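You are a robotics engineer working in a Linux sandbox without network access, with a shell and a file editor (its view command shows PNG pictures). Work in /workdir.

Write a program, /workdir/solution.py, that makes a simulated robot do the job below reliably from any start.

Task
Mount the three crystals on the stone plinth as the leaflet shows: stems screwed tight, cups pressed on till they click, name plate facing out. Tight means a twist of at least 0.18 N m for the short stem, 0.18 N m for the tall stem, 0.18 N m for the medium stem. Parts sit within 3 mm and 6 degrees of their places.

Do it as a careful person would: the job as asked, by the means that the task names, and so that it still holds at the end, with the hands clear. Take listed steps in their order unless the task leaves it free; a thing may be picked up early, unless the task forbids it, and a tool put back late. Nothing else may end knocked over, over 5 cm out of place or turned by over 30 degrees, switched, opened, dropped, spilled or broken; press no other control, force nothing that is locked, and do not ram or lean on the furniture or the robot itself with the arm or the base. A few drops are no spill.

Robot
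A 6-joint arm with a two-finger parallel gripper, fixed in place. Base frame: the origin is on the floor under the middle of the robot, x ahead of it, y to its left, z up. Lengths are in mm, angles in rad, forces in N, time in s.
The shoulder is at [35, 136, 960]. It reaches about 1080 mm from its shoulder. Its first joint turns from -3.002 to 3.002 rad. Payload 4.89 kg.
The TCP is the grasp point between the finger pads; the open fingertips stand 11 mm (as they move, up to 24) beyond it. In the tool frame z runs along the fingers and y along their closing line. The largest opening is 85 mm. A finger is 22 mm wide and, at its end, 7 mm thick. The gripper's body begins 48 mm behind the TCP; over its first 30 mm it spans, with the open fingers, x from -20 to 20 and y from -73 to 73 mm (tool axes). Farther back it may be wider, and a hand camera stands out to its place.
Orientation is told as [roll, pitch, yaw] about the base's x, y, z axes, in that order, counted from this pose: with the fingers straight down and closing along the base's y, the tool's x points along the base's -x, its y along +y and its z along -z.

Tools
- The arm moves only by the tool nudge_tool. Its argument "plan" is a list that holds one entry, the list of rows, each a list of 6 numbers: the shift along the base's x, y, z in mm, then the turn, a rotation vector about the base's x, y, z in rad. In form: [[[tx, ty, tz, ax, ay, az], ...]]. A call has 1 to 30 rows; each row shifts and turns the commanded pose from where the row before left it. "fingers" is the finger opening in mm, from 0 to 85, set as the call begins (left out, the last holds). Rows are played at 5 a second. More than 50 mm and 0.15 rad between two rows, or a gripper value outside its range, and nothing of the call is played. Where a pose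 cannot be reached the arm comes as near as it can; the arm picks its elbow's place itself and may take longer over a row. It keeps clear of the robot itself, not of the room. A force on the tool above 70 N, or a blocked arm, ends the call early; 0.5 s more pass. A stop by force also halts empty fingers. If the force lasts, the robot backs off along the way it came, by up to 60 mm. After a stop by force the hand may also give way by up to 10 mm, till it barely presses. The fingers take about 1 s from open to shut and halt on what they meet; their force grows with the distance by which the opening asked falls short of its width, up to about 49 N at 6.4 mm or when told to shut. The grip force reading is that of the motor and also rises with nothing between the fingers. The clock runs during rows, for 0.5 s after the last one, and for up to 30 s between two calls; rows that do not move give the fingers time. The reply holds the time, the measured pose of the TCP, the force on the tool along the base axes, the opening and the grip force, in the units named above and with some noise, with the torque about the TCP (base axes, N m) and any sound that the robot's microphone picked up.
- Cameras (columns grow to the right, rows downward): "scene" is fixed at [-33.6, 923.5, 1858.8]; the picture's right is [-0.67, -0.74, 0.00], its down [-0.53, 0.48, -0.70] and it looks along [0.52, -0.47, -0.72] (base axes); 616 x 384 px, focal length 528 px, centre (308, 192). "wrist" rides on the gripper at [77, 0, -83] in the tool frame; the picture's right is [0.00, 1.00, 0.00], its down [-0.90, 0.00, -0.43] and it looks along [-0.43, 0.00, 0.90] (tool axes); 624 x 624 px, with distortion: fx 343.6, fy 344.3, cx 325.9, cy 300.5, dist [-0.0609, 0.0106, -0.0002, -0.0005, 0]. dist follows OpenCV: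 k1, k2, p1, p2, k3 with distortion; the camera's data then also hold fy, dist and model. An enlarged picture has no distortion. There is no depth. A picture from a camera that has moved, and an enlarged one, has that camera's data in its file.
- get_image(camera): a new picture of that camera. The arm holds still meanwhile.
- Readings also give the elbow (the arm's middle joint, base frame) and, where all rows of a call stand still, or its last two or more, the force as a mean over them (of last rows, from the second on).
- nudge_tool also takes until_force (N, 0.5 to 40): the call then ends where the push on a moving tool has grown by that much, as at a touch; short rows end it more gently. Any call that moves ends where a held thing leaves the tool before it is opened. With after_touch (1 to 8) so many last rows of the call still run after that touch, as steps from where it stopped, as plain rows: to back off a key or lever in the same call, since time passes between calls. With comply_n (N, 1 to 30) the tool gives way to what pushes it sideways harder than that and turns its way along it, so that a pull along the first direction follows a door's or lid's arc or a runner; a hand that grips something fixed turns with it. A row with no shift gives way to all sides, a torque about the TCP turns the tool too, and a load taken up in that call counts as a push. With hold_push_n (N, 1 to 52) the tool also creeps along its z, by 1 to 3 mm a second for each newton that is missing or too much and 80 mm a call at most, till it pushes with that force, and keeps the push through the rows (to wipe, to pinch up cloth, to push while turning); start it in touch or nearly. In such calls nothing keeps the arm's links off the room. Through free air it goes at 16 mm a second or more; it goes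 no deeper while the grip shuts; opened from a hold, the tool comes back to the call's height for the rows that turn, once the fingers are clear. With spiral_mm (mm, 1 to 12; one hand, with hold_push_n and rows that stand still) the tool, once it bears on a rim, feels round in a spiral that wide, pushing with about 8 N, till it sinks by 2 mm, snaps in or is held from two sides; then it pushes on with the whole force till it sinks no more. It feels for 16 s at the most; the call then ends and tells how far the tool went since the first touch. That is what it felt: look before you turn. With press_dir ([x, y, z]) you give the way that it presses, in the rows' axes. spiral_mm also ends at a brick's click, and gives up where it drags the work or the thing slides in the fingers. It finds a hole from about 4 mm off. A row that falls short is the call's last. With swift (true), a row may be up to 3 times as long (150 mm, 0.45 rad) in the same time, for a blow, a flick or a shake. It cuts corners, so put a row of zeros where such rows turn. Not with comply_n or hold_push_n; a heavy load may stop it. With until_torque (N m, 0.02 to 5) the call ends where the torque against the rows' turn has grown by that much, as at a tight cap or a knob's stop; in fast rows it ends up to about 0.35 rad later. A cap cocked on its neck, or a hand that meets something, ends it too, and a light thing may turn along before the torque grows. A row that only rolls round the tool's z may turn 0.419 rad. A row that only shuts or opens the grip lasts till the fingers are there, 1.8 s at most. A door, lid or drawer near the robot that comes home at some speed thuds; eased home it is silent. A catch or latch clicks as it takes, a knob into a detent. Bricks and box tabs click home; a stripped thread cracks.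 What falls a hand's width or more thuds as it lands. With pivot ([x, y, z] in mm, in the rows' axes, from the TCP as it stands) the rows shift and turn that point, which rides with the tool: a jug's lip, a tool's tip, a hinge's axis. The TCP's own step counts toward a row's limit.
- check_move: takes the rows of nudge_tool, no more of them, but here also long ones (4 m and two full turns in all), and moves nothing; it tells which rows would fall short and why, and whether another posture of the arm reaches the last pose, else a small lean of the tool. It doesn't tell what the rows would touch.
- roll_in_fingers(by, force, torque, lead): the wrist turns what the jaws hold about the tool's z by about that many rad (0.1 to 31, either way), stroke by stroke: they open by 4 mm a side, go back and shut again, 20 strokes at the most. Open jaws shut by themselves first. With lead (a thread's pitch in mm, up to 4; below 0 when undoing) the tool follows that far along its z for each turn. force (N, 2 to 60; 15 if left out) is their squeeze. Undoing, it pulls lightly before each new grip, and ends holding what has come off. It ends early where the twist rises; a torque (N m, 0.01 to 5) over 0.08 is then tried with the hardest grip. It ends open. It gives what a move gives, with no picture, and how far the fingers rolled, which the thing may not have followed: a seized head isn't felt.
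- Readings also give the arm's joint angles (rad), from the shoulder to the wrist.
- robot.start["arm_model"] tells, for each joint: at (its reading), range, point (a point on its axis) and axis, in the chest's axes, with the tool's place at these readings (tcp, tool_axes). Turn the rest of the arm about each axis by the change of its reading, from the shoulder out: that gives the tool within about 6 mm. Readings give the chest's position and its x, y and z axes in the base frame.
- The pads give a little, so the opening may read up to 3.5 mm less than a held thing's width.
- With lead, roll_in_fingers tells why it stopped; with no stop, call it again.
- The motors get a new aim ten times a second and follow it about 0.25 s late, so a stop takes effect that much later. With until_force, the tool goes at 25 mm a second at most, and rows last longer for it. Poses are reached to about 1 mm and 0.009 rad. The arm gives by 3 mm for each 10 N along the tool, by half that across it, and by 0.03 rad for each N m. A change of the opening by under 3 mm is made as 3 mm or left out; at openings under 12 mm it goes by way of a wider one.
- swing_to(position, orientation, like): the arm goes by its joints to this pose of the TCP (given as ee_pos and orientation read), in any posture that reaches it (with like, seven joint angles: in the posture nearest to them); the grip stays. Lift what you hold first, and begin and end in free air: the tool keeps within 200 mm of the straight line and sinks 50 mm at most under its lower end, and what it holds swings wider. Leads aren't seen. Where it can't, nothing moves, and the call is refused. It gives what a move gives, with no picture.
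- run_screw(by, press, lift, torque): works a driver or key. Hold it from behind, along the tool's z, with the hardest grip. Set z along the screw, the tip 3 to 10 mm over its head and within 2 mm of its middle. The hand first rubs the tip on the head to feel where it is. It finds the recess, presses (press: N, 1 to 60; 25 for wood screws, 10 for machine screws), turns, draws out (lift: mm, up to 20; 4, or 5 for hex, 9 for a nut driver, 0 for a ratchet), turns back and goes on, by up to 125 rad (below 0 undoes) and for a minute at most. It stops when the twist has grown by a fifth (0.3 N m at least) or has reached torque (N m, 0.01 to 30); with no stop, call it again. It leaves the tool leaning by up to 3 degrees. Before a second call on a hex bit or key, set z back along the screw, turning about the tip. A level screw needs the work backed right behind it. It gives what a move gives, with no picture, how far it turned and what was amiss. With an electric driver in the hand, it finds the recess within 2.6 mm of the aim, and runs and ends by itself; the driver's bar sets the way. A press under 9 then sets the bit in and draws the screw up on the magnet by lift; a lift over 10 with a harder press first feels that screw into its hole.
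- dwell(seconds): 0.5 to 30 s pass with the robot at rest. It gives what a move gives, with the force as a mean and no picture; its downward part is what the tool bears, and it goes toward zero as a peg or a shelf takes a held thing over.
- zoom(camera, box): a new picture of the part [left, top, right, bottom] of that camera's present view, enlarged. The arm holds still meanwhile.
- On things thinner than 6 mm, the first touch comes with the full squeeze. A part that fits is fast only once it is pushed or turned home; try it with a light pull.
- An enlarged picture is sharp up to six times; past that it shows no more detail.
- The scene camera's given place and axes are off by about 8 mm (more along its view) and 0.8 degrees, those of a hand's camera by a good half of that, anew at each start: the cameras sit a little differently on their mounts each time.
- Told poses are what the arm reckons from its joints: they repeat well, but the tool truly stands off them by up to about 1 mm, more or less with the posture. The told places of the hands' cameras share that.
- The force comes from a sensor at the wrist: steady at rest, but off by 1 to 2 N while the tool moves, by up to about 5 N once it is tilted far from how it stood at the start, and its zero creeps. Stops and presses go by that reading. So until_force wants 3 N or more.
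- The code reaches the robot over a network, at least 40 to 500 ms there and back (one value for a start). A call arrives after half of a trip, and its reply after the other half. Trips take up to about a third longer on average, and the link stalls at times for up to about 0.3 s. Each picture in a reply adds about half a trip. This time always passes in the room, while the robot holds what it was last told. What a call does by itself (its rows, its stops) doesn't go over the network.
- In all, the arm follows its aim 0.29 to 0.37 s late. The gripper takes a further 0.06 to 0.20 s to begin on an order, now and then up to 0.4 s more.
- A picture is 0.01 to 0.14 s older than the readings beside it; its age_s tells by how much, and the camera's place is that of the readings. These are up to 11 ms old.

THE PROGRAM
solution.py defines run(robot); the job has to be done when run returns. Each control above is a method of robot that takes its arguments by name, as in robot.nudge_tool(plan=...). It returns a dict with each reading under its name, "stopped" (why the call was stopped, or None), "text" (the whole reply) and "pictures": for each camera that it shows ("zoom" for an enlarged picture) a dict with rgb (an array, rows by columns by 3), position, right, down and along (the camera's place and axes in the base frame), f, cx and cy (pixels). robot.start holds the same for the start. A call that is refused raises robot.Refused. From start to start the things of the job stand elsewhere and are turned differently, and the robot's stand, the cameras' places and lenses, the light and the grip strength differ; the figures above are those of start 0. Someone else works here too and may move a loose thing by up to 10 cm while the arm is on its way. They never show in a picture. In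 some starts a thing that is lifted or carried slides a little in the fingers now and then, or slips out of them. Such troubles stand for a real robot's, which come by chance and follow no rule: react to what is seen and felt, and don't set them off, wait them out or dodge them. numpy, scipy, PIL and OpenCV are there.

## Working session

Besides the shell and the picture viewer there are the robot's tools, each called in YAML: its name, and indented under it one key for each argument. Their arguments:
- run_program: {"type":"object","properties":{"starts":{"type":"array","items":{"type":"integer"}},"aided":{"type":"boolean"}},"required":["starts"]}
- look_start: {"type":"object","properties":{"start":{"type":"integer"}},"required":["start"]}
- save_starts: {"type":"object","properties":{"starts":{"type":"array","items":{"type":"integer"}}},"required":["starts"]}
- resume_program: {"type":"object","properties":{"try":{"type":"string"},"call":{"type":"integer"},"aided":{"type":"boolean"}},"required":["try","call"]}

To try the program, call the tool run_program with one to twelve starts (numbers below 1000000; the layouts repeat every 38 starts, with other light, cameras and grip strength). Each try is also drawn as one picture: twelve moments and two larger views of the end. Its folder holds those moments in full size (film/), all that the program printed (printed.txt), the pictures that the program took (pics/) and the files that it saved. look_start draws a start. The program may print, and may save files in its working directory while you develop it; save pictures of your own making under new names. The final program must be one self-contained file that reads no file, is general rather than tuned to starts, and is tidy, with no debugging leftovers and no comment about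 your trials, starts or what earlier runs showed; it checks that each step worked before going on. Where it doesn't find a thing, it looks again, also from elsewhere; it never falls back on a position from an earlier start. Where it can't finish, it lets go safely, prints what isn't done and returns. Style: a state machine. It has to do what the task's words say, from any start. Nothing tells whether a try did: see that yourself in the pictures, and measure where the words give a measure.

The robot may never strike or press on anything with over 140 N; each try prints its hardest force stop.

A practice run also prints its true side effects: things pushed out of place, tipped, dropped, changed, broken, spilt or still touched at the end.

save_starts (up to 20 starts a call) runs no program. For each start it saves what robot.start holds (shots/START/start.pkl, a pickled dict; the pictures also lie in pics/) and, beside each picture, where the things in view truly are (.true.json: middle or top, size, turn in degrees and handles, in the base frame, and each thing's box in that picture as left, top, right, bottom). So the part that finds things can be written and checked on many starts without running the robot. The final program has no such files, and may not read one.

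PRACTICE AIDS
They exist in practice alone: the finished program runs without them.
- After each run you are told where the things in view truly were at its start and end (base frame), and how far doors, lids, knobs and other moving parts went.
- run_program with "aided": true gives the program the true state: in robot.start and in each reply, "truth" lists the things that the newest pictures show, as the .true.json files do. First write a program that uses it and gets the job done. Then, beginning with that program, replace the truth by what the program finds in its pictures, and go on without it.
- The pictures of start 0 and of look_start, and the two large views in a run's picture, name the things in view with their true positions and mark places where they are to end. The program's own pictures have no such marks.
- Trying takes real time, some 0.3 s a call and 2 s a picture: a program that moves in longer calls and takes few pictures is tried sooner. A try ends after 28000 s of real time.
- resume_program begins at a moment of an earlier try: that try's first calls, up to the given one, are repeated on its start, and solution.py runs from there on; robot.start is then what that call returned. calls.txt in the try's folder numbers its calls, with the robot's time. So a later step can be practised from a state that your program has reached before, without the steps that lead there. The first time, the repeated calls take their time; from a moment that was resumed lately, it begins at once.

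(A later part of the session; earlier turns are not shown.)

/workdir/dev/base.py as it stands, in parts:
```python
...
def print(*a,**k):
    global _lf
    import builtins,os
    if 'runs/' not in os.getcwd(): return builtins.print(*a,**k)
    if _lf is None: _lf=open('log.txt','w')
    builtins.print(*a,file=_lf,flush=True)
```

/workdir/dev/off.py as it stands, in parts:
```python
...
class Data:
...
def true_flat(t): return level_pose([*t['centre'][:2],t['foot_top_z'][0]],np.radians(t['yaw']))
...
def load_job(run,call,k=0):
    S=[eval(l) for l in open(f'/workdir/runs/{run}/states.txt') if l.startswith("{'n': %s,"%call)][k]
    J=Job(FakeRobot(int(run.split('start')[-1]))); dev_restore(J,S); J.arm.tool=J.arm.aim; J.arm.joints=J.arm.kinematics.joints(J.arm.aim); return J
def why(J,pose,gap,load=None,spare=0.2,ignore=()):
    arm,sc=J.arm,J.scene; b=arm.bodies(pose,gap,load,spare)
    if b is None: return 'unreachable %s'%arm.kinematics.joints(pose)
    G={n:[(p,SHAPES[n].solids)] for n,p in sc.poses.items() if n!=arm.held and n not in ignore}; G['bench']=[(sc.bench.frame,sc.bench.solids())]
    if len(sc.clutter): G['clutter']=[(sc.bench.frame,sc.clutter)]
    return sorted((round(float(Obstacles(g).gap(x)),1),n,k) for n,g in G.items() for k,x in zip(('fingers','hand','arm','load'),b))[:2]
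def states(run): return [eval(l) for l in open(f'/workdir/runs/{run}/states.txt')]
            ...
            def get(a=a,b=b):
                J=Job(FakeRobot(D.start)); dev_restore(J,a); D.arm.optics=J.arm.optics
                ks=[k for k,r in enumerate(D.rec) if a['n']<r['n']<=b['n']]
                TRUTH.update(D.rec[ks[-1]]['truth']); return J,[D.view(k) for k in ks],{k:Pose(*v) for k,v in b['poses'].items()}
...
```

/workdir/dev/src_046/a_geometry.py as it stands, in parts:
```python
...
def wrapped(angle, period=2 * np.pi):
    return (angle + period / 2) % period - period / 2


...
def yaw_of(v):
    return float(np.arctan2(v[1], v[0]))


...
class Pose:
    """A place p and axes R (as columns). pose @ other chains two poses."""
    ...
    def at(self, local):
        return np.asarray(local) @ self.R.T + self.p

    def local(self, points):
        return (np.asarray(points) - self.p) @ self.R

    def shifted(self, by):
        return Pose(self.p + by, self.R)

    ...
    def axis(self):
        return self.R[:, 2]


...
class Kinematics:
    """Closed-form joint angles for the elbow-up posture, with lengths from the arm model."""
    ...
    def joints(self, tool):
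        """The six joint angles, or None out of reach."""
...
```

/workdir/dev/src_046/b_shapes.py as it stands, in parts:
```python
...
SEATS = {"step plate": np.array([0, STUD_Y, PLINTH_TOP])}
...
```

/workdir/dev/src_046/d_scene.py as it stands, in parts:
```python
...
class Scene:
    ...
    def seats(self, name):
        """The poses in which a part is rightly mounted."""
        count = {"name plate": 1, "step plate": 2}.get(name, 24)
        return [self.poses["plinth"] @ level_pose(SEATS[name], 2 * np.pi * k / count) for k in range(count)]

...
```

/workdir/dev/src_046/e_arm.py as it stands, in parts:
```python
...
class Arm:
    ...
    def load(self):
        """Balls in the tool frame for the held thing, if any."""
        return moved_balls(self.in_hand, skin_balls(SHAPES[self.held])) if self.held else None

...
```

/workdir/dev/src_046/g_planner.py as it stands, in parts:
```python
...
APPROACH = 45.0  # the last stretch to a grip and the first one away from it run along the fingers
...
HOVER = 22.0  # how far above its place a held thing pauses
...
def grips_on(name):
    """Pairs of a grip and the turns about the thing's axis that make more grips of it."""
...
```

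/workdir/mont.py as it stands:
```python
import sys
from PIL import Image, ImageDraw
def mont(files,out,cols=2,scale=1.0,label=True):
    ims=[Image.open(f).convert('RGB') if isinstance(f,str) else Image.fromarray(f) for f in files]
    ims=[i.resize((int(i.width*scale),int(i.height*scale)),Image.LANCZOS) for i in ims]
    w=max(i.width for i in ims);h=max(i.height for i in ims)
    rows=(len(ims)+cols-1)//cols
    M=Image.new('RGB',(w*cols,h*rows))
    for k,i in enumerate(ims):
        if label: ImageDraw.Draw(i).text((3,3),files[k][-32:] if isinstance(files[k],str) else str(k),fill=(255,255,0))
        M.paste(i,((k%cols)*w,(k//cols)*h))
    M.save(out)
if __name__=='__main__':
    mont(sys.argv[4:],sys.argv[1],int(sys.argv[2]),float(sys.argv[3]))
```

View /workdir/runs/047_start86/film.png

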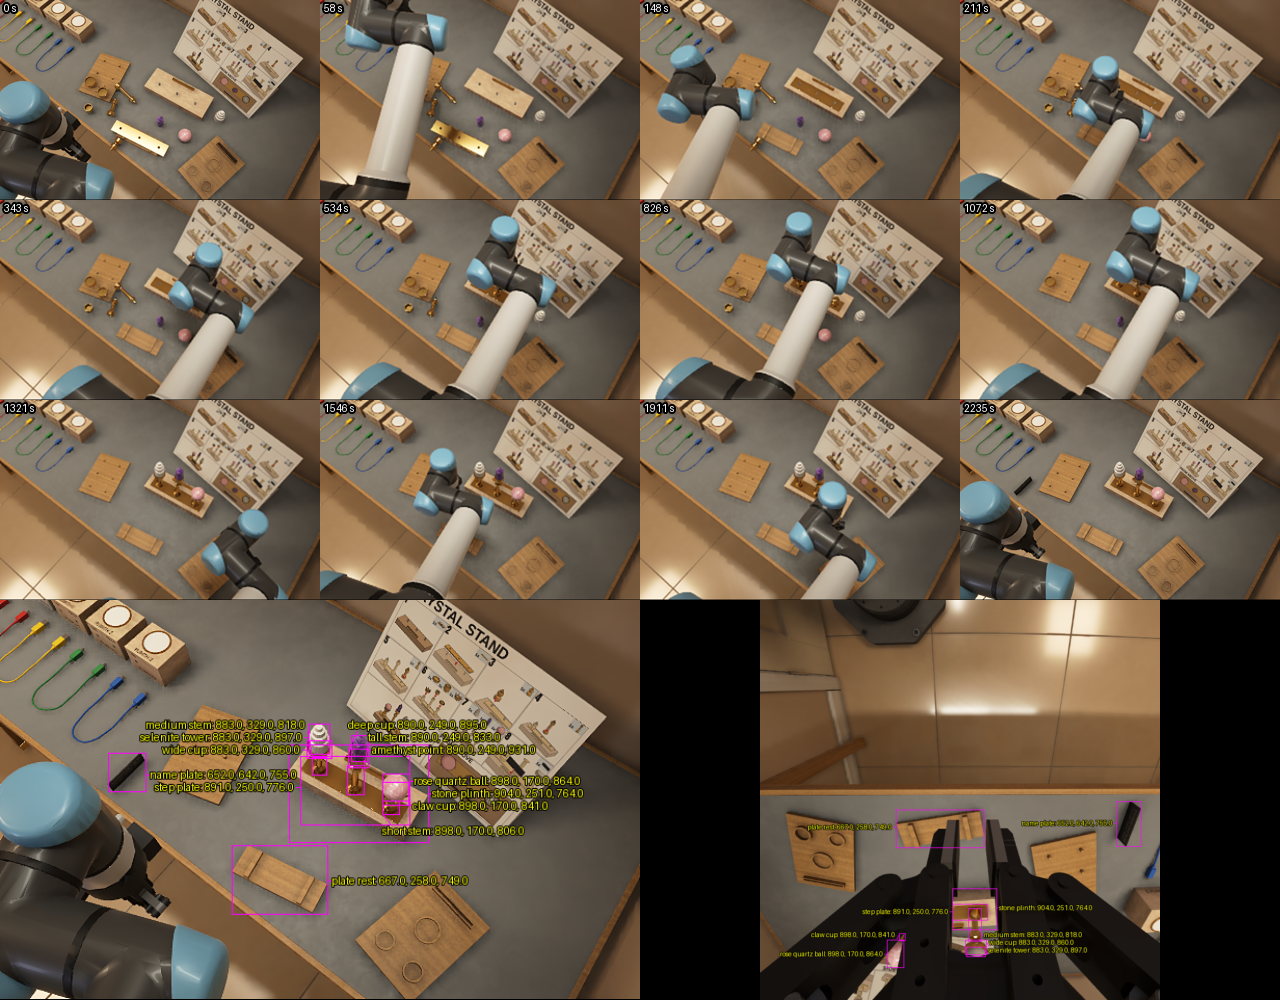

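```bash
cd /workdir && cat dev/off.py; cat src/e_arm.py
```

```text
"""offline harness: exec src, load a run's pictures"""
import glob,pickle,sys,time,os
sys.path.insert(0,'/workdir')
SRC=''.join(open(f).read() for f in sorted(glob.glob('/workdir/src/[a-z]_*.py')))
open('/tmp/allsrc_%d.py'%os.getpid(),'w').write(SRC)
exec(compile(SRC,'/tmp/allsrc_%d.py'%os.getpid(),'exec'))
TRUTH={}; _f=lambda v,d=1:'['+','.join('%.*f'%(d,x) for x in v)+']'
exec(open('/workdir/dev/state.py').read())
from PIL import Image
from mont import mont
np.set_printoptions(precision=2,suppress=True,linewidth=160)
cv2.setNumThreads(1)
class FakeRobot:
    class Refused(Exception): pass
    def __init__(s,start): s.start=pickle.load(open(f'/workdir/shots/{start%38}/start.pkl','rb'))
class Data:
    def __init__(s,d):
        s.d=d; s.rec=pickle.load(open(d+'/pics.pkl','rb')); s.files=sorted(glob.glob(d+'/pics/*zoom.png'),key=lambda f:int(os.path.basename(f).split('_')[0]))
        s.start=int(d.split('start')[-1]); s.scene=Scene(); s.arm=Arm(FakeRobot(s.start),s.scene); s.sv=Surveyor(s.arm,s.scene)
    def view(s,k):
        v=View.of(dict(s.rec[k],rgb=np.array(Image.open(s.files[k]).convert('RGB'))),s.arm.optics,min(85,s.rec[k]['gap'])); v.file=s.files[k]; v.k=k; return v
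    def idx(s,who):
        out=[]
        for k,r in enumerate(s.rec):
            if who in r['who']: out.append(k)
            elif out: break
        return out
    def views(s,who): return [s.view(k) for k in s.idx(who)]
    def basic(s):
        f=s.arm.robot.start['pictures']['scene']; w=f['position']+f['along']*(740-f['position'][2])/f['along'][2]
        s.sv.wide=s.views('overview'); s.sv.read_overview(750*heading(yaw_of(w))); s.near=s.views('measure_plinth'); s.sv.read_plinth(s.near)
        s.truth=s.rec[s.idx('fly_over')[-1]]['truth']
        return s
def true_flat(t): return level_pose([*t['centre'][:2],t['foot_top_z'][0]],np.radians(t['yaw']))
def draw(v,items,crop=None,size=400):
    im=np.array(Image.open(v.file).convert('RGB')); k=1; o=np.zeros(2)
    if crop is not None:
        c=v.project(crop[0]); r=crop[1]/v.grain(crop[0]); k=size/(2*r); o=c-r
        im=cv2.warpAffine(im,np.array([[k,0,-k*o[0]],[0,k,-k*o[1]]]),(size,size),flags=cv2.INTER_CUBIC)
    for name,pose in items:
        sh=SHAPES[name]; e=sh.outline(pose.local(v.camera.p))
        for (u,w),wt in zip((v.project(pose.at(e[:,:3]))-o)*k,e[:,6]):
            if abs(u)<3000 and abs(w)<3000: cv2.circle(im,(int(u*8),int(w*8)),7,(0,255,0) if wt>0.5 else (0,200,255),-1,cv2.LINE_AA,3)
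    return im
def ortho(v,frame,hx,hy,z,res=0.25):
    im=np.array(Image.open(v.file).convert('RGB'))
    pts=grid(frame,np.arange(-hx,hx,res),np.arange(-hy,hy,res))+z*Z
    im=np.ascontiguousarray(sample(im,v.project(pts)).transpose(1,0,2)[::-1])
    for x in np.arange(-(hx//10)*10,hx,10):
        for y in np.arange(-(hy//10)*10,hy,10): cv2.circle(im,(int((x+hx)/res),int((hy-y)/res)-1),2 if x%50==0 and y%50==0 else 1,(0,255,255) if x%50==0 and y%50==0 else (0,0,255),-1)
    return im
def load_scene(st):
    d=pickle.load(open(f'/workdir/scenes/{st}.pkl','rb')); sc=Scene(); sc.poses={n:Pose(*v) for n,v in d['poses'].items()}; sc.clutter=d['clutter']; b=d['bench']; sc.bench=Bench(Pose(b[0],b[1]),b[2],b[3])
    for n,p in sc.poses.items():
        if n in WAISTS and (p.axis[2]>0.98 or 'ball' in n): p=sc.poses[n]=p.turned(turn_onto(p.axis,Z),p.at(SHAPES[n].middle)); p.p[2]=sc.bench.level+sc.ground(p.p)
    return sc,Arm(FakeRobot(int(st)),sc)
def load_job(run,call,k=0):
    S=[eval(l) for l in open(f'/workdir/runs/{run}/states.txt') if l.startswith("{'n': %s,"%call)][k]
    J=Job(FakeRobot(int(run.split('start')[-1]))); dev_restore(J,S); J.arm.tool=J.arm.aim; J.arm.joints=J.arm.kinematics.joints(J.arm.aim); return J
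def why(J,pose,gap,load=None,spare=0.2,ignore=()):
    arm,sc=J.arm,J.scene; b=arm.bodies(pose,gap,load,spare)
    if b is None: return 'unreachable %s'%arm.kinematics.joints(pose)
    G={n:[(p,SHAPES[n].solids)] for n,p in sc.poses.items() if n!=arm.held and n not in ignore}; G['bench']=[(sc.bench.frame,sc.bench.solids())]
    if len(sc.clutter): G['clutter']=[(sc.bench.frame,sc.clutter)]
    return sorted((round(float(Obstacles(g).gap(x)),1),n,k) for n,g in G.items() for k,x in zip(('fingers','hand','arm','load'),b))[:2]
def states(run): return [eval(l) for l in open(f'/workdir/runs/{run}/states.txt')]
def inspections(run,name):
    """(job, views, truth) for each locate of name"""
    D=Data('/workdir/runs/'+run); S=states(run)
    for a,b in zip(S,S[1:]):
        if a['state']=='locate' and b['name']==name and name in a['poses']:
            J=Job(FakeRobot(D.start)); dev_restore(J,a); D.arm.optics=J.arm.optics
            ks=[k for k,r in enumerate(D.rec) if a['n']<r['n']<=b['n']]
            if ks: TRUTH.update(D.rec[ks[-1]]['truth']); yield J,[D.view(k) for k in ks]
def searches(run):
    D=Data('/workdir/runs/'+run); S=states(run)
    for a,b in zip(S,S[1:]):
        if a['state']=='search':
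            def get(a=a,b=b):
                J=Job(FakeRobot(D.start)); dev_restore(J,a); D.arm.optics=J.arm.optics
                ks=[k for k,r in enumerate(D.rec) if a['n']<r['n']<=b['n']]
                TRUTH.update(D.rec[ks[-1]]['truth']); return J,[D.view(k) for k in ks],{k:Pose(*v) for k,v in b['poses'].items()}
            yield a,get
def topview(sc,c,r=200,extra=()):
    im=np.full((600,600,3),255,np.uint8); k=300/r
    P=lambda q:(int(300+(q[0]-c[0])*k),int(300-(q[1]-c[1])*k))
    for q in sc.bench.frame.at(sc.clutter[:,:3]): cv2.circle(im,P(q),int(12*k),(170,170,170),-1)
    for i,(n,q) in enumerate(sc.poses.items()):
        col=[int(v) for v in np.random.default_rng(i).integers(0,200,3)]
        for s in q.at(skin_balls(SHAPES[n])[:,:3]): cv2.circle(im,P(s),1,col,-1)
    for s in extra: cv2.circle(im,P(s),2,(255,0,0),-1)
    return im
def raw_views(run,arm,a,b):
    import json
    out=[]
    for f in sorted(glob.glob(f'/workdir/runs/{run}/pics/*zoom.png'),key=lambda f:int(os.path.basename(f).split('_')[0])):
        n=int(os.path.basename(f).split('_')[0])
        if a<=n<=b: v=View.of(dict(json.load(open(f[:-3]+'json')),rgb=np.array(Image.open(f).convert('RGB'))),arm.optics,85); v.file=f; v.n=n; out.append(v)
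    return out
# ---------------------------------------------------------------- moving the arm

EMPTY = 0.8  # shut fingers that read less than this hold nothing


def steps_between(a, b, stride, swing):
    """Poses on the straight way from a to b, without a."""
    shift, spin = b.p - a.p, turn_vector(b.R @ a.R.T)
    n = int(max(np.linalg.norm(shift) / stride, np.linalg.norm(spin) / swing)) + 1
    return [Pose(a.p + shift * k / n, turn(spin * k / n) @ a.R) for k in range(1, n + 1)]


class Arm:
    """The robot's controls, with the commanded pose tracked and paths kept clear of the scene."""

    def __init__(self, robot, scene):
        self.robot, self.scene = robot, scene
        self.kinematics = Kinematics(robot.start)
        self.lens = robot.start["pictures"]["wrist"]
        self.optics = Optics()
        self.held = None
        self.in_hand = None
        self.heard = ""
        self._read(robot.start)
        self.home = self.aim = self.tool

    def _read(self, reply):
        self.tool = Pose(reply["ee_pos"], Rotation.from_euler("xyz", reply["orientation"]).as_matrix() @ FINGERS_DOWN)
        self.gap = float(np.clip(reply["finger_gap"], 0, 85))
        self.force = np.array(reply.get("mean force") or reply["contact_force"])
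        self.moment = np.array(reply["moment"])
        self.joints = np.delete(reply["joint angles"], 2)

    def call(self, control, **arguments):
        try:
            reply = getattr(self.robot, control)(**arguments)
        except self.robot.Refused as refusal:
            self.aim = self.tool
            raise Trouble(f"{control} was refused: {refusal}") from refusal
        self.heard += " ".join(row for row in reply["text"].splitlines() if row.startswith("heard"))
        if "ee_pos" in reply:
            self._read(reply)
            if reply["stopped"] or "hold_push_n" in arguments:
                self.aim = self.tool
            if self.held and ("left the tool" in (reply["stopped"] or "") or self.gap < EMPTY):
                self._slipped()
            if "blocked" in (reply["stopped"] or ""):
                raise Trouble("the arm met something")
        return reply

    def _slipped(self):
        """Shuts the fingers to feel whether a thing that slipped is gone or has only slid."""
        name, self.held = self.held, None
        self.fingers(0, 3)
        if self.gap >= EMPTY:
            self.held = name
            raise Trouble(f"the {name} slid in the fingers")
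        del self.scene.poses[name]
        raise Lost(f"the {name} left the fingers", self.tool.p)

    def play(self, poses, rest=0, **options):
        """Runs through the poses and rests some rows. Tells why it stopped early, or None."""
        poses = list(poses)
        poses += [poses[-1] if poses else self.aim] * rest
        for first in range(0, len(poses), 30):
            rows = []
            for pose in poses[first:first + 30]:
                shift = np.round(pose.p - self.aim.p, 1)  # rows count in steps of 0.1 mm and 0.01 degrees
                spin = np.radians(np.round(np.degrees(turn_vector(pose.R @ self.aim.R.T)), 2))
                rows.append([*shift.tolist(), *spin.tolist()])
                self.aim = Pose(self.aim.p + shift, turn(spin) @ self.aim.R)
            stopped = self.call("nudge_tool", plan=[rows], **options)["stopped"]
            if stopped:
                return stopped
        return None

    def straight(self, goal, stride=20.0, swing=0.1, **options):
        return self.play(steps_between(self.aim, goal, stride, swing), **options)

    def fingers(self, opening, rest=1):
        self.play([], rest, fingers=float(np.clip(opening, 0, 85)))

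    def settle(self, goal, point=(0, 0, 20)):
        """In free air, trims the aim until a point of the tool frame is where the goal has it."""
        for _ in range(3):
            spin = turn_vector(goal.R @ self.tool.R.T)
            spin = 0.7 * spin * (np.linalg.norm(spin) > 0.008)
            shift = goal.at(point) - Pose(self.tool.p, turn(spin) @ self.tool.R).at(point)
            if not spin.any() and np.linalg.norm(shift * [1, 1, 0.5]) < 0.65:
                break
            if np.linalg.norm(shift) > 15:
                raise Trouble("the arm did not get where it was sent")
            self.play([Pose(self.aim.p + 0.7 * shift, turn(spin) @ self.aim.R)], rest=1)
        self.aim = goal

    def wrist(self, pose=None):
        """The wrist's angles at a pose, or as they are now."""
        q = self.kinematics.joints(pose) if pose else self.joints
        if q is None:
            raise Trouble("a pose is out of reach")
        return self.kinematics.wrist_angles(q)

    def load(self):
        """Balls in the tool frame for the held thing, if any."""
        return moved_balls(self.in_hand, skin_balls(SHAPES[self.held])) if self.held else None

    def bodies(self, tool, gap, load=None, spare=1.0):
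        """Balls for the fingers, the hand, the arm and a load (tool frame); None if out of easy reach."""
        q = self.kinematics.easy_joints(tool, spare)
        if q is None:
            return None
        hand = moved_balls(tool, hand_balls(gap))
        fine = hand[:, 3] < 6
        return [hand[fine], hand[~fine], self.kinematics.link_balls(q)] + ([] if load is None else [moved_balls(tool, load)])

    def room(self, obstacles, tool, gap, load=None, spare=1.0, enough=40.0):
        bodies = self.bodies(tool, gap, load, spare)
        return -np.inf if bodies is None else obstacles.gap(*bodies, enough=enough)

    def _within_reach(self, point, wrist):
        inward = -unit((point - self.kinematics.base) * [1, 1, 0])
        for back in range(0, 300, 8):
            pose = self.kinematics.posed(point + back * inward, wrist)
            if self.kinematics.easy_joints(pose, 0.5) is not None:
                break
        return pose

    def route(self, goal, gap):
        """The lowest clear way to the goal: up, across and down. If need be it bends toward the arm's home."""
        first, last, load = self.wrist(), self.wrist(goal), self.load()
        stride, swing, margin = (25, 0.1, 12) if self.held else (42, 0.12, 25)
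        obstacles = {wanted: self.scene.obstacles((self.held,), leeway=wanted + 2) for wanted in (margin, margin / 3)}

        def room(pose, wanted=margin / 3):
            return self.room(obstacles[wanted], pose, gap, load, 0.2, wanted)

        def leg(a, b, from_wrist, to_wrist):
            turning = np.linalg.norm(to_wrist - from_wrist) + abs(wrapped(yaw_of(b) - yaw_of(a)))
            n = int(max(np.linalg.norm(b - a) / stride, turning / swing)) + 1
            return [self._within_reach(a + t * (b - a), from_wrist + t * (to_wrist - from_wrist))
                    for t in np.arange(1, n + 1) / n]

        leaving, arriving = (min(room(end) - 1.0, room(end) / 2) for end in (self.aim, goal))
        if arriving < -3:
            raise Trouble("there is no room where the hand should go")
        low, high = sorted((self.aim.p[2], goal.p[2]))
        levels = [*np.arange(low, high, 40), *np.arange(high, high + 330, 15)]
        for bend, level in itertools.product((0, 0.15, 0.4), levels):
            a, b = (np.append((end.p + bend * (self.home.p - end.p))[:2], max(level, end.p[2])) for end in (self.aim, goal))
            up, across, down = leg(self.aim.p, a, first, first), leg(a, b, first, last), leg(b, goal.p, last, last)
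            if (all(room(pose, margin) >= margin for pose in [across[-1], up[-1], *across])
                    and all(room(pose) >= leaving for pose in up) and all(room(pose) >= arriving for pose in down)):
                way = [self.aim]
                for pose in up + across + down[:-1] + [goal]:
                    if np.linalg.norm(pose.at(100 * np.eye(3)) - way[-1].at(100 * np.eye(3))) > 0.05:
                        way += steps_between(way[-1], pose, 49, 0.148)
                return way[1:]
        raise Trouble("there is no clear way")

    def travel(self, goal, opening=None):
        """Goes to the goal through free air. Empty fingers take the opening as soon as there is room for it."""
        change = not self.held and opening is not None and abs(opening - self.gap) > 1
        if change and self.room(self.scene.obstacles(), self.aim, opening, spare=0) > 15:
            self.fingers(opening)
        stopped = self.play(self.route(goal, round(self.gap)), rest=1)
        if stopped or np.linalg.norm(self.tool.p - goal.p) > 12:
            self.aim = self.tool
            raise Trouble(f"the arm was held up on its way ({stopped})")
        if change and abs(opening - self.gap) > 1.5:
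            self.fingers(opening)

    def back_off(self):
        """Rises out of any touch, as far as the arm reaches and nothing is above."""
        obstacles = self.scene.obstacles((self.held,))
        if self.room(obstacles, self.aim, self.gap, self.load(), spare=0) < 12:
            self.straight(self._within_reach(self.aim.p + 25 * Z, self.wrist()), stride=5.0, until_force=20.0)

    def picture(self, box):
        reply = self.call("zoom", camera="wrist", box=[int(v) for v in box])
        return View.of(reply["pictures"]["zoom"], self.optics, self.gap)

    def close_up(self, point, radius):
        """An enlarged picture of what lies within radius of a point."""
        x, y, depth = (self.tool @ CAMERA @ self.optics.offset).local(point)
        size = len(self.lens["rgb"])
        half = np.clip(self.lens["f"] * radius / max(depth, 1), size / 12, size / 2)
        u, v = np.clip(self.lens["f"] * np.array([x, y]) / max(depth, 1) + [self.lens["cx"], self.lens["cy"]],
                       half, size - half)
        return self.picture([u - half, v - half, u + half, v + half])

    def look_past(self, point, radius):
        """A close-up without what the held thing covers."""
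        view = self.close_up(point, radius)
        if self.held:
            view.hide(self.tool.at(self.load()[:, :3]), round(0.03 * view.focal))
        return view

    def viewpoint(self, point, wrist, distance):
        """The tool pose that has the point in the free part of the picture, or None if it is not safe."""
        pose = self.kinematics.posed(point, wrist, CAMERA.p + distance * unit(np.array([-0.15, 0, 1])))
        return pose if self.room(self.scene.obstacles((self.held,)), pose, 85, self.load()) > 28 else None
```

```bash
cd /workdir && cat src/d_scene.py; sed -n '/^class Kinematics/,$p' src/a_geometry.py; ls -d runs/*start10 runs/*start48
```

```text
# ---------------------------------------------------------------- the bench and what is on it

def solid_distances(points, frames, solids):
    """Signed distance of each point to each solid; frames holds the axes of each solid."""
    q = np.abs((points - solids[:, None, :3]) @ frames).swapaxes(0, 1)
    is_round = solids[:, 6] > 0
    q[:, is_round, 0] = np.hypot(q[:, is_round, 0], q[:, is_round, 1])
    q[:, is_round, 1] = 0
    q -= solids[:, 3:6]
    return np.linalg.norm(np.maximum(q, 0), axis=2) + np.minimum(q.max(2), 0)


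def distances_to(name, pose, points):
    return solid_distances(pose.local(points), np.eye(3), SHAPES[name].solids).min(1)


def shared(name, pose, other, there):
    """The share of the smaller of two things that lies inside the other."""
    if np.linalg.norm(pose.at(SHAPES[name].middle) - there.at(SHAPES[other].middle)) > SHAPES[name].size + SHAPES[other].size:
        return 0.0
    return max(np.mean(distances_to(other, there, pose.at(SHAPES[name].patch)) < 0.5),
               np.mean(distances_to(name, pose, there.at(SHAPES[other].patch)) < 0.5))


def mosaic(views, points, kind):
    """Mean of a colour's map over the views at a grid of points, and how many views see each."""
    total, count = np.zeros((2, *points.shape[:-1]))
    for view in views:
        seen = view.sees(points)
        total += seen * view.colour(kind, points)
        count += seen
    return total / np.maximum(count, 1), count


def grid(frame, xs, ys):
    x, y = np.meshgrid(xs, ys, indexing="ij")
    return frame.at(np.stack([x, y, np.zeros(x.shape)], axis=2))


def upper_end(values):
    """Where values thin out most sharply, near their highest."""
    highest = np.percentile(values, 99.7)
    counts, borders = np.histogram(values, 34, (highest - 140, highest + 30))
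    return borders[1 + np.argmin(np.diff(ndimage.gaussian_filter1d(counts.astype(float), 1.5, mode="nearest")))]


class Bench:
    """The bench top: a frame whose x leads away from the robot, and its bounds in that frame."""

    def __init__(self, frame, low, high):
        self.frame, self.low, self.high = frame, np.array(low), np.array(high)

    @classmethod
    def seen_in(cls, views, optics, near):
        """Learns the tint of the grey top and finds its front and its ends."""
        steps = np.arange(-1300, 1300, 5.0)
        frame = level_pose((near[0], near[1], BENCH_HEIGHT), 0)
        points = grid(frame, steps, steps)
        inner = points[180:-180, 180:-180]
        tones = np.vstack([sample(view.tones(), view.project(inner))[view.sees(inner)] for view in views])
        counts, borders = np.histogram(tones[:, 1], 45, (-0.45, 0.45))
        common = borders[np.argmax(ndimage.gaussian_filter1d(counts, 1.5))] + 0.01
        optics.tint = np.median(tones[np.abs(tones[:, 1] - common) < 0.06, 1:], axis=0)
        bare, seen = mosaic(views, points, "bench")
        labels, _ = ndimage.label(ndimage.binary_opening(bare > 0.6, iterations=2))
        sizes = np.bincount(labels.ravel())[1:]
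        if not len(sizes) or sizes.max() < 6000:
            raise Trouble("the bench is not in view")
        top = labels == 1 + sizes.argmax()
        rim = points[top & ~ndimage.binary_erosion(top) & ndimage.binary_erosion(seen > 0, iterations=4)]

        def straightness(yaw):
            return sum(np.square(np.unique(np.floor(rim @ heading(yaw + side) / 8 + half), return_counts=True)[1]).sum()
                       for side in (0, np.pi / 2) for half in (0, 0.5))

        square = max(np.arange(0, np.pi / 2, 0.004), key=straightness)
        across = min(heading(square), heading(square + np.pi / 2), key=lambda way: np.std(points[top] @ way))
        frame = level_pose(frame.p, yaw_of(across * np.sign(across @ near)))
        x, y, _ = frame.local(points[top]).T
        front = -upper_end(-x) - 12
        return cls(frame, (front, -upper_end(-y) - 12), (min(upper_end(x) + 12, front + BENCH_DEPTH), upper_end(y) + 12))

    @property
    def level(self):
        return self.frame.p[2]

    def inset(self, points):
        """How far points lie inside the bench's sides."""
        q = self.frame.local(points)[..., :2]
        return np.minimum(q - self.low, self.high - q).min(-1)

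    def solids(self, leeway=0.0):
        """The top, and walls taken to stand behind it and at its ends, leeway away."""
        (x, y), (hx, hy) = (self.high + self.low) / 2, (self.high - self.low) / 2
        walls = [box(100, 3000, -700, 2000, x + hx + leeway + 100, y)]
        walls += [box(3000, 100, -700, 2000, x, y + side * (hy + leeway + 100)) for side in (-1, 1)]
        return np.array([box(hx + 10, hy, -100, 0, x, y), *walls])


class Obstacles:
    """Solids in the base frame, from groups (pose, solids)."""

    def __init__(self, groups):
        self.frames = np.concatenate([np.tile(pose.R, (len(solids), 1, 1)) for pose, solids in groups])
        self.solids = np.vstack([np.column_stack([pose.at(solids[:, :3]), solids[:, 3:]]) for pose, solids in groups])

    def distances(self, points, enough):
        middle = points.mean(0, keepdims=True)
        spread = np.linalg.norm(points - middle, axis=1).max()
        near = solid_distances(middle, self.frames, self.solids)[0] < spread + enough
        return solid_distances(points, self.frames[near], self.solids[near]).min(1, initial=enough)

    def gap(self, *bodies, enough=40.0):
        """The least gap to any of the bodies' balls."""
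        for balls in bodies:
            enough = min(enough, np.min(self.distances(balls[:, :3], enough + balls[:, 3].max()) - balls[:, 3]))
        return enough

    def hide(self, points, eye):
        """Which points cannot be seen from the eye."""
        rays = points[:, None] + unit(eye - points)[:, None] * np.linspace(2.0, 8.0, 10)[:, None] ** 2
        return (self.distances(rays.reshape(-1, 3), 0.0) < -0.5).reshape(len(points), -1).any(1)


class Scene:
    """Where things are believed to be, and how far a body stays from them."""

    def __init__(self):
        self.bench = None
        self.poses = {}
        self.mounted = []
        self.clutter = np.zeros((0, 7))

    @property
    def due(self):
        """The next part in the leaflet's order."""
        return next((name for name in SEATS if name not in self.mounted), None)

    @contextlib.contextmanager
    def supposing(self, poses):
        """Lets things stand elsewhere for a while, to plan ahead."""
        real = self.poses
        self.poses = real | poses
        try:
            yield
        finally:
            self.poses = real

    def seats(self, name):
        """The poses in which a part is rightly mounted."""
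        count = {"name plate": 1, "step plate": 2}.get(name, 24)
        return [self.poses["plinth"] @ level_pose(SEATS[name], 2 * np.pi * k / count) for k in range(count)]

    def misfit(self, name, pose):
        """How far a part there is from its seat: sideways, upward and in angle."""
        there = self.poses["plinth"].inverse() @ pose
        x, y, z = there.p - SEATS[name]
        yaw = {"name plate": yaw_of(there.R[:, 0]), "step plate": wrapped(yaw_of(there.R[:, 0]), np.pi)}.get(name, 0.0)
        return np.hypot(x, y), z, np.hypot(angle_between(there.axis, Z), yaw)

    def move_plinth(self, pose, riders=()):
        """Notes where the plinth is; what is mounted on it has gone along."""
        change = pose @ self.poses["plinth"].inverse()
        for name in {"plinth", *self.mounted, *riders}:
            self.place(name, change @ self.poses[name])

    def mark(self, point):
        """Notes that something unnamed reaches up to this point."""
        x, y, z = self.bench.frame.local(point)
        self.clutter = np.vstack([self.clutter, box(15, 15, 0, max(z, 5.0), x, y)])

    def place(self, name, pose):
        """Notes where a thing is; it is no longer part of the unnamed clutter."""
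        self.poses[name] = pose
        if len(self.clutter):
            feet = self.bench.frame.at(self.clutter[:, :3] * [1, 1, 0])
            top = pose.at(skin_balls(SHAPES[name])[:, :3])[:, 2].max() - self.bench.level
            self.clutter = self.clutter[distances_to(name, pose, feet + 10 * Z)
                                        > np.where(2 * self.clutter[:, 2] > top + 45, 14, 34)]

    def sight(self, point, eye):
        """How freely the line of sight to a point passes the things round it, up to 15 mm."""
        along = point + np.arange(30, 200, 12.0)[:, None] * unit(eye - point)
        return min([15.0] + [distances_to(name, pose, along).min() for name, pose in self.poses.items()
                             if 12 < np.linalg.norm(pose.at(SHAPES[name].middle) - point) < SHAPES[name].size + 150])

    def ground(self, points, rim=0.0):
        """How high above the bench the top lies that is under points, or within rim of them."""
        heights = np.zeros(np.shape(points)[:-1])
        for name in TOPS.keys() & self.poses.keys():
            over = np.all(np.abs(self.poses[name].local(points)[..., :2]) < SHAPES[name].solids[0, 3:5] + rim, axis=-1)
            heights = np.maximum(heights, over * TOPS[name])
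        return heights

    def free_round(self, points, ignored, heights=(5, 22)):
        """How far the nearest thing is from each of some places, at these heights above the bench."""
        gaps = []
        for height in heights:
            there = points * [1, 1, 0] + (self.bench.level + height) * Z
            gaps += [distances_to(name, pose, there) for name, pose in self.poses.items() if name != ignored]
            gaps.append(solid_distances(self.bench.frame.local(there), np.eye(3), self.clutter).min(1, initial=999) - 15)
        return np.min(gaps, axis=0)

    def overlap(self, name, pose):
        """The largest share of a thing, were it there, that would lie inside another."""
        return max((shared(name, pose, other, there) for other, there in self.poses.items() if other != name), default=0)

    def could_rest(self, name, pose):
        """Whether a thing there would be over the bench, borne by something and sunk into nothing."""
        gap = self.obstacles((name,)).gap(moved_balls(pose, skin_balls(SHAPES[name])))
        return -7 < gap < 3 and self.overlap(name, pose) < 0.12 and self.bench.inset(pose.at(SHAPES[name].middle)) > 0

    def obstacles(self, ignore=(), leeway=0.0):
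        groups = [(pose, SHAPES[name].solids) for name, pose in self.poses.items() if name not in ignore]
        if self.bench:
            groups += [(self.bench.frame, self.bench.solids(leeway)), (self.bench.frame, self.clutter)]
        if "leaflet" not in self.poses:
            groups.append((Pose(), np.array([box(3000, 3000, 0, BENCH_HEIGHT + 280)])))
        return Obstacles(groups)

    def screens(self, *ignore):
        """The known things, which may hide one another from a camera."""
        return Obstacles([(self.bench.frame, self.clutter[:0])]
                         + [(pose, SHAPES[name].solids) for name, pose in self.poses.items() if name not in ignore])


class Kinematics:
    """Closed-form joint angles for the elbow-up posture, with lengths from the arm model."""

    def __init__(self, start):
        model = start["arm_model"]
        used = [0, 1, 3, 4, 5, 6]
        point = np.array(model["point"])[used]
        axis = np.array(model["axis"])[used]
        self.limits = np.array(model["range"])[used]
        self.base = point[0] + start["chest position"]
        self.upper = np.linalg.norm(np.cross(point[2] - point[1], axis[1]))
        self.fore = np.linalg.norm(np.cross(point[3] - point[2], axis[1]))
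        self.aside = (point[4] - point[0]) @ axis[1]
        self.wrist = abs((point[5] - point[4]) @ axis[4])
        self.hand = (np.array(model["tcp"]) - point[4]) @ axis[5]

    def joints(self, tool):
        """The six joint angles, or None out of reach."""
        w = tool.p - self.hand * tool.axis - self.base
        radius = np.hypot(w[0], w[1])
        if radius < 1.5 * self.aside:
            return None
        swing = yaw_of(w) - np.arcsin(self.aside / radius)
        m = turn(-swing * Z) @ tool.R @ FINGERS_DOWN
        pitch = np.arctan2(m[0, 2], m[2, 2])
        out = w @ heading(swing) - self.wrist * np.cos(pitch)
        up = w[2] + self.wrist * np.sin(pitch)
        bend = (out ** 2 + up ** 2 - self.upper ** 2 - self.fore ** 2) / (2 * self.upper * self.fore)
        if abs(bend) > 1:
            return None
        elbow = np.arccos(bend)
        lift = np.arctan2(out, up) - np.arctan2(self.fore * np.sin(elbow), self.upper + self.fore * bend)
        return np.array([swing, lift, elbow, lift + elbow - pitch,
                         np.pi / 2 + np.arcsin(np.clip(m[1, 2], -1, 1)), -np.arctan2(m[1, 0], m[1, 1])])

    def easy_joints(self, tool, spare=1.0):
        """The joint angles if they keep away from limits and singular postures, else None."""
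        q = self.joints(tool)
        if q is None or abs(q[4] - np.pi / 2) > 1.4 - 0.15 * spare:
            return None
        margin = spare * np.array([0.1, 0.1, 0.3, 0.15, 0.1, 0.1])
        return q if np.all((q > self.limits[:, 0] + margin) & (q < self.limits[:, 1] - margin)) else None

    @staticmethod
    def wrist_angles(q):
        """The hand's pitch, side lean and spin relative to the arm's plane."""
        return np.array([q[1] + q[2] - q[3], np.pi / 2 - q[4], -q[5]])

    def posed(self, point, wrist, local=(0, 0, 0)):
        """The tool pose with these wrist angles that puts a point of the tool frame at point."""
        R = turn(wrist[0] * Y) @ turn(wrist[1] * X) @ turn(wrist[2] * Z) @ FINGERS_DOWN
        aside = self.aside + R[1] @ (self.hand * Z + local)
        away = point - self.base
        R = turn((yaw_of(away) - np.arcsin(np.clip(aside / np.hypot(*away[:2]), -1, 1))) * Z) @ R
        return Pose(point - R @ local, R)

    def link_balls(self, q):
        """Balls (x, y, z, radius) that cover the arm from the elbow to the wrist."""
        frame = level_pose(self.base, q[0])
        elbow = self.upper * np.array([np.sin(q[1]), 0, np.cos(q[1])])
        wrist = elbow + self.fore * np.array([np.sin(q[1] + q[2]), 0, np.cos(q[1] + q[2])])
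        onward = turn((q[1] + q[2] - q[3]) * Y)[:, 0]
        centres = [wrist + t * (elbow - wrist) for t in np.linspace(-0.1, 1, 9)]
        centres += [elbow - y * Y for y in (75, 150)] + [wrist + y * Y for y in (-20, 45, 90, self.aside)]
        centres += [wrist + self.aside * Y + t * onward for t in (-48, -10, 50)]
        return np.column_stack([frame.at(centres), np.full(len(centres), 48.0)])


runs/013_start10
runs/032_start48
runs/033_start48
runs/036_start48
runs/037_start48
```

```bash
cd /workdir && grep -n "== decide name plate" runs/047_start86/log.txt | head -2; sed -n '/^def hand_balls/,/^def [a-gi-z]/p' src/b_shapes.py; grep -n -i "leaflet" src/b_shapes.py; grep -n "^SEATS" -A8 src/b_shapes.py; grep "MOVE name plate" runs/0*_start48/log.txt runs/013_start10/log.txt
```

```text
965:== decide name plate (call 650, cpu 144, real 1665)
996:== decide name plate (call 670, cpu 153, real 1706)
def hand_balls(gap):
    """Balls (x, y, z, radius) in the tool frame that cover the hand with a safe margin."""
    tip, half = fingertip(gap), gap / 2
    side = [(x, half + y, tip - z, 1.2) for x in (-11, -5.5, 0, 5.5, 11) for y in (0, 7.5)
            for z in (0, 6, 12, 19, 26, 33)]
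    side += [(x, half + 10.5, tip - z, 5.5) for x in (-4, 4) for z in (10, 17, 24, 31, 38)]
    side += [(x, half + y, tip - 49, 14) for x in (-6, 6) for y in (13, 22)]
    for t in (0.33, 0.67, 1.0):
        side.append((0, half + 24 + t * (35 - half), tip - 49 - t * (tip + 30), 15))
        side += [(x, 14 + (1 - t) * half, tip - 49 - t * (tip + 23), 12) for x in (-12, 12)]
    side += [(0, 18, -69, 24), (0, 35, -90, 24), (20, 20, -110, 16), (-20, 20, -110, 16)]
    middle = [(86.5, 0, -97, 26), (60, 0, -108, 19), (35, 0, -113, 19), (-40, 0, -95, 26), (-40, 0, -110, 26)]
    middle += [(0, 0, -z, 47) for z in range(130, 280, 28)]
    return np.vstack([side, np.array(side) * [1, -1, 1, 1], middle])


def hand_hulls(gap):
    """Corner points of the pieces of the hand that the camera sees."""
    tip, half = fingertip(gap), gap / 2

    def block(x, ys, zs):
        return np.array(list(itertools.product((-x, x), ys, zs)), float)

    knuckle = block(16, (half + 1, half + 31), (tip - 58, tip - 38))
    side = [block(11, (half, half + 7.5), (tip - 38, tip)), block(8, (half + 7, half + 15), (tip - 40, tip - 6)),
            np.vstack([knuckle, block(20, (5, 67), (-70, -75))])]
    return side + [hull * [1, -1, 1] for hull in side] + [block(20, (-42, 42), (-46, -75))]


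def moved_balls(pose, balls):
241:STAIRS = [*range(0, 70, 7), *range(70, 270, 15)]  # the heights of the steps that stand for the leaflet's slope
242:LEAFLET = Flat([loop([(-210, -96, 3), (210, -96, 3), (210, 54, 265), (-210, 54, 265)], 10)],
251:    "leaflet": LEAFLET,
252:    "other leaflet": LEAFLET,
281:# Where each part's foot belongs in the plinth's frame, in the leaflet's order.
282:SEATS = {"step plate": np.array([0, STUD_Y, PLINTH_TOP])}
283:SEATS |= {name: np.array([x, STUD_Y, PLINTH_TOP + PLATE_THICKNESS]) for name, x in zip(STEMS, STUDS)}
284:SEATS |= {name: SEATS[under] + (SHAPES[under].height - PIN_LENGTH) * Z for name, under in zip(CUPS, STEMS)}
285:SEATS |= {name: SEATS[under] + CUP_FLOOR * Z for name, under in zip(CRYSTALS, CUPS)}
286:SEATS["rose quartz ball"] += 2 * Z  # the ball rests on the prongs
287:SEATS["name plate"] = np.array([0, SLOT_Y, PLINTH_TOP])
288-
289-
290-# ---------------------------------------------------------------- the hand
291-
292-CAMERA = Pose((77, 0, -82.1), np.array([[0, 1, 0], [-0.9028, 0, -0.43], [-0.43, 0, 0.9028]]).T)
293-
294-
295-def fingertip(gap):
```

```bash
cd /workdir && sed -n 238,246p src/b_shapes.py; grep -n "reach\|range" /dev/null; cat > /tmp/t.py <<'EOF'
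exec(open('/workdir/dev/off.py').read())
J=load_job('047_start86',650); sc=J.scene; P=J.planner; n='name plate'
print(J.arm.kinematics.__dict__)
seat=sc.seats(n)[0]; print(seat.p, sc.poses['leaflet'].p, np.degrees(yaw_of(sc.poses['leaflet'].R[:,0])), sc.poses['leaflet'].local(seat.p))
out=[]
for g,T in grips_on(n):
    if g.width>4 or g.slant>1.2: continue
    for k,t in enumerate(T):
        tool=(seat@Pose(R=t)@g.hand).shifted(3.5*Z)
        poses=[tool, tool.shifted(-APPROACH * tool.axis)] + [tool.shifted(k * HOVER * Z) for k in (1, 2, 3, 4)]
        w=[why(J,p,13,spare=0.0,ignore=(n,)) for p in poses]
        qs=[J.arm.kinematics.joints(p) for p in poses]
        el=min(-1 if q is None else q[2] for q in qs)
        m=min((x[0] for x in w if not isinstance(x,str)),default=(-99,))
        out.append((m,round(el,2),round(np.degrees(np.arcsin(tool.axis@seat.R[:,0]))),k,(Pose(R=t)@g.hand).p.round(0)))
out.sort(key=lambda o:-o[0][0])
for o in out[:25]: print(o)
EOF
OMP_NUM_THREADS=1 timeout 500 python /tmp/t.py
```

```text
TOPS = {"peg board": BOARD_TOP, "crystal board": BOARD_TOP, "plate rest": BOARD_TOP, "plinth": PLINTH_TOP + 3}
PEGS = list(itertools.product((-35, 35), (-65, 0, 65)))
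RINGS = [(0, 9, 24), (-35, -60, 18), (35, -60, 18)]
STAIRS = [*range(0, 70, 7), *range(70, 270, 15)]  # the heights of the steps that stand for the leaflet's slope
LEAFLET = Flat([loop([(-210, -96, 3), (210, -96, 3), (210, 54, 265), (-210, 54, 265)], 10)],
               [box(210, 96 - 0.284 * low, 0, high, y=0.284 * low) for low, high in zip(STAIRS, STAIRS[1:])],
               "white", [(x, 75 * t - 21, 134 + 131 * t) for x, t, _ in sheet(195, 0.9, 0)])

SHAPES = {
{'limits': array([[-2.97,  2.97],
       [-1.66,  1.95],
       [ 0.03,  2.86],
       [-1.15,  4.76],
       [-2.97,  2.97],
       [-3.05,  3.05]]), 'base': array([ 60.2,   0.1, 960.1]), 'upper': array(424.95), 'fore': array(391.94), 'aside': array(133.98), 'wrist': array(100.05), 'hand': array(242.07)}
[940.01 253.77 773.08] [1119.22  163.28  738.99] -99.89169376976571 [ -58.37 -192.09   34.09]
((2.0, 'deep cup', 'hand'), -1, 7, 0, array([-27.,   0.,  46.]))
((2.0, 'deep cup', 'hand'), -1, 7, 1, array([-27.,   0.,  46.]))
((1.9, 'deep cup', 'hand'), -1, 7, 0, array([-27.,   0.,  38.]))
((1.9, 'deep cup', 'hand'), -1, 7, 0, array([-27.,   0.,  42.]))
((1.9, 'deep cup', 'hand'), -1, 7, 1, array([-27.,   0.,  38.]))
((1.9, 'deep cup', 'hand'), -1, 7, 1, array([-27.,   0.,  42.]))
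((0.9, 'deep cup', 'hand'), np.float64(0.18), 19, 0, array([-20.,   0.,  47.]))
((0.9, 'rose quartz ball', 'hand'), np.float64(0.13), 15, 0, array([-24.,   0.,  46.]))
((0.9, 'rose quartz ball', 'hand'), np.float64(0.13), 15, 1, array([-24.,   0.,  46.]))
((0.9, 'deep cup', 'hand'), np.float64(0.18), 19, 1, array([-20.,   0.,  47.]))
((0.8, 'rose quartz ball', 'hand'), np.float64(0.16), 15, 0, array([-24.,   0.,  42.]))
((0.8, 'rose quartz ball', 'hand'), np.float64(0.16), 15, 1, array([-24.,   0.,  42.]))
((0.7, 'deep cup', 'hand'), np.float64(0.11), 11, 0, array([-23.,   0.,  39.]))
((0.7, 'deep cup', 'hand'), np.float64(0.06), 11, 0, array([-23.,   0.,  42.]))
((0.7, 'deep cup', 'hand'), -1, 11, 0, array([-23.,   0.,  46.]))
((0.7, 'deep cup', 'hand'), np.float64(0.11), 11, 1, array([-23.,   0.,  39.]))
((0.7, 'deep cup', 'hand'), np.float64(0.06), 11, 1, array([-23.,   0.,  42.]))
((0.7, 'deep cup', 'hand'), -1, 11, 1, array([-23.,   0.,  46.]))
((0.6, 'deep cup', 'hand'), -1, 4, 0, array([-32.,   0.,  38.]))
((0.6, 'deep cup', 'hand'), -1, 4, 0, array([-32.,   0.,  41.]))
((0.6, 'deep cup', 'hand'), -1, 4, 0, array([-32.,   0.,  45.]))
((0.6, 'deep cup', 'hand'), -1, 4, 1, array([-32.,   0.,  38.]))
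((0.6, 'deep cup', 'hand'), -1, 4, 1, array([-32.,   0.,  41.]))
((0.6, 'deep cup', 'hand'), -1, 4, 1, array([-32.,   0.,  45.]))
((0.5, 'rose quartz ball', 'hand'), np.float64(0.21), 19, 0, array([-20.,   0.,  43.]))
```

```bash
cd /workdir && cat > /tmp/t.py <<'EOF'
exec(open('/workdir/dev/off.py').read())
import json,re
R={}
for d in sorted(glob.glob('runs/*/states.txt')):
    st=int(d.split('start')[1].split('/')[0])
    try:
        S=eval(open(d).readline()); p=Pose(*S['poses']['plinth']); b=np.array(S['kin']['base'])
    except Exception as e: continue
    R[st]=(round(np.linalg.norm((p.at(SEATS['name plate'])-b)[:2])),round(np.degrees(wrapped(yaw_of(p.R[:,1])-yaw_of(p.p-b)))),p.p[:2].round(0).tolist())
for st in sorted(int(os.path.basename(d)) for d in glob.glob('shots/*')):
    if st in R: continue
    s=pickle.load(open(f'shots/{st}/start.pkl','rb')); b=Kinematics(s).base
    for f in glob.glob(f'shots/{st}/pics/*.true.json'):
        T=json.load(open(f)); T=T if isinstance(T,list) else T.get('things',T)
        for t in T:
            if t['name']=='stone plinth':
                p=true_flat(t); R[st]=(round(np.linalg.norm((p.at(SEATS['name plate'])-b)[:2])),round(np.degrees(wrapped(yaw_of(p.R[:,1])-yaw_of(p.p-b)))),p.p[:2].round(0).tolist())
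for L in range(38): print(L,[(st,R[st][0],R[st][1]) for st in sorted(R) if st%38==L])
EOF
OMP_NUM_THREADS=1 timeout 500 python /tmp/t.py
```

```text
0 [(0, 733, -13), (38, 733, -13), (76, 734, -13)]
1 [(1, 762, 168), (39, 762, 168), (77, 762, 168)]
2 [(2, 625, -10), (40, 625, -10), (78, 625, -10)]
3 [(3, 739, 158), (41, 740, 158), (79, 740, 158)]
4 [(4, 750, 15), (42, 750, 15), (80, 750, 15)]
5 [(5, 666, -21), (43, 668, -20), (81, 667, -21)]
6 [(6, 702, -22), (44, 701, -22), (82, 702, -22)]
7 [(7, 752, -23), (45, 751, -23), (83, 753, -23)]
8 [(8, 681, -11), (46, 681, -11), (84, 682, -11)]
9 [(9, 865, 157), (47, 865, 157), (85, 865, 157)]
10 [(10, 916, 168), (48, 916, 169), (86, 916, 169)]
11 [(11, 695, -24), (49, 696, -24), (87, 695, -24)]
12 [(12, 598, -20), (50, 597, -20), (88, 597, -20)]
13 [(13, 834, -137), (51, 834, -137), (89, 835, -137)]
14 [(14, 863, -11), (52, 863, -11)]
15 [(15, 693, -26), (53, 694, -26)]
16 [(16, 715, -6), (54, 716, -6)]
17 [(17, 668, -15), (55, 667, -16)]
18 [(18, 758, -18), (56, 758, -18)]
19 [(19, 654, -37), (57, 655, -37)]
20 [(20, 691, 4), (58, 691, 4)]
21 [(21, 710, -11), (59, 710, -11)]
22 [(22, 687, -14), (60, 685, -14)]
23 [(23, 776, -174), (61, 775, -174)]
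24 [(24, 707, -20), (62, 707, -20)]
25 [(25, 698, 6), (63, 698, 6)]
26 [(26, 664, 4), (64, 664, 4)]
27 [(27, 636, -14), (65, 636, -13), (103, 636, -14)]
28 [(28, 569, -8), (66, 568, -8), (104, 570, -8)]
29 [(29, 699, 8), (67, 699, 8)]
30 [(30, 780, 12), (68, 780, 12)]
31 [(31, 829, 139), (69, 829, 139)]
32 [(32, 750, 160), (70, 750, 160)]
33 [(33, 634, -1), (71, 633, -1)]
34 [(34, 689, -15), (72, 689, -15)]
35 [(35, 778, 152), (73, 778, 152)]
36 [(36, 913, 162), (74, 914, 162)]
37 [(37, 729, -10), (75, 730, -11)]
```

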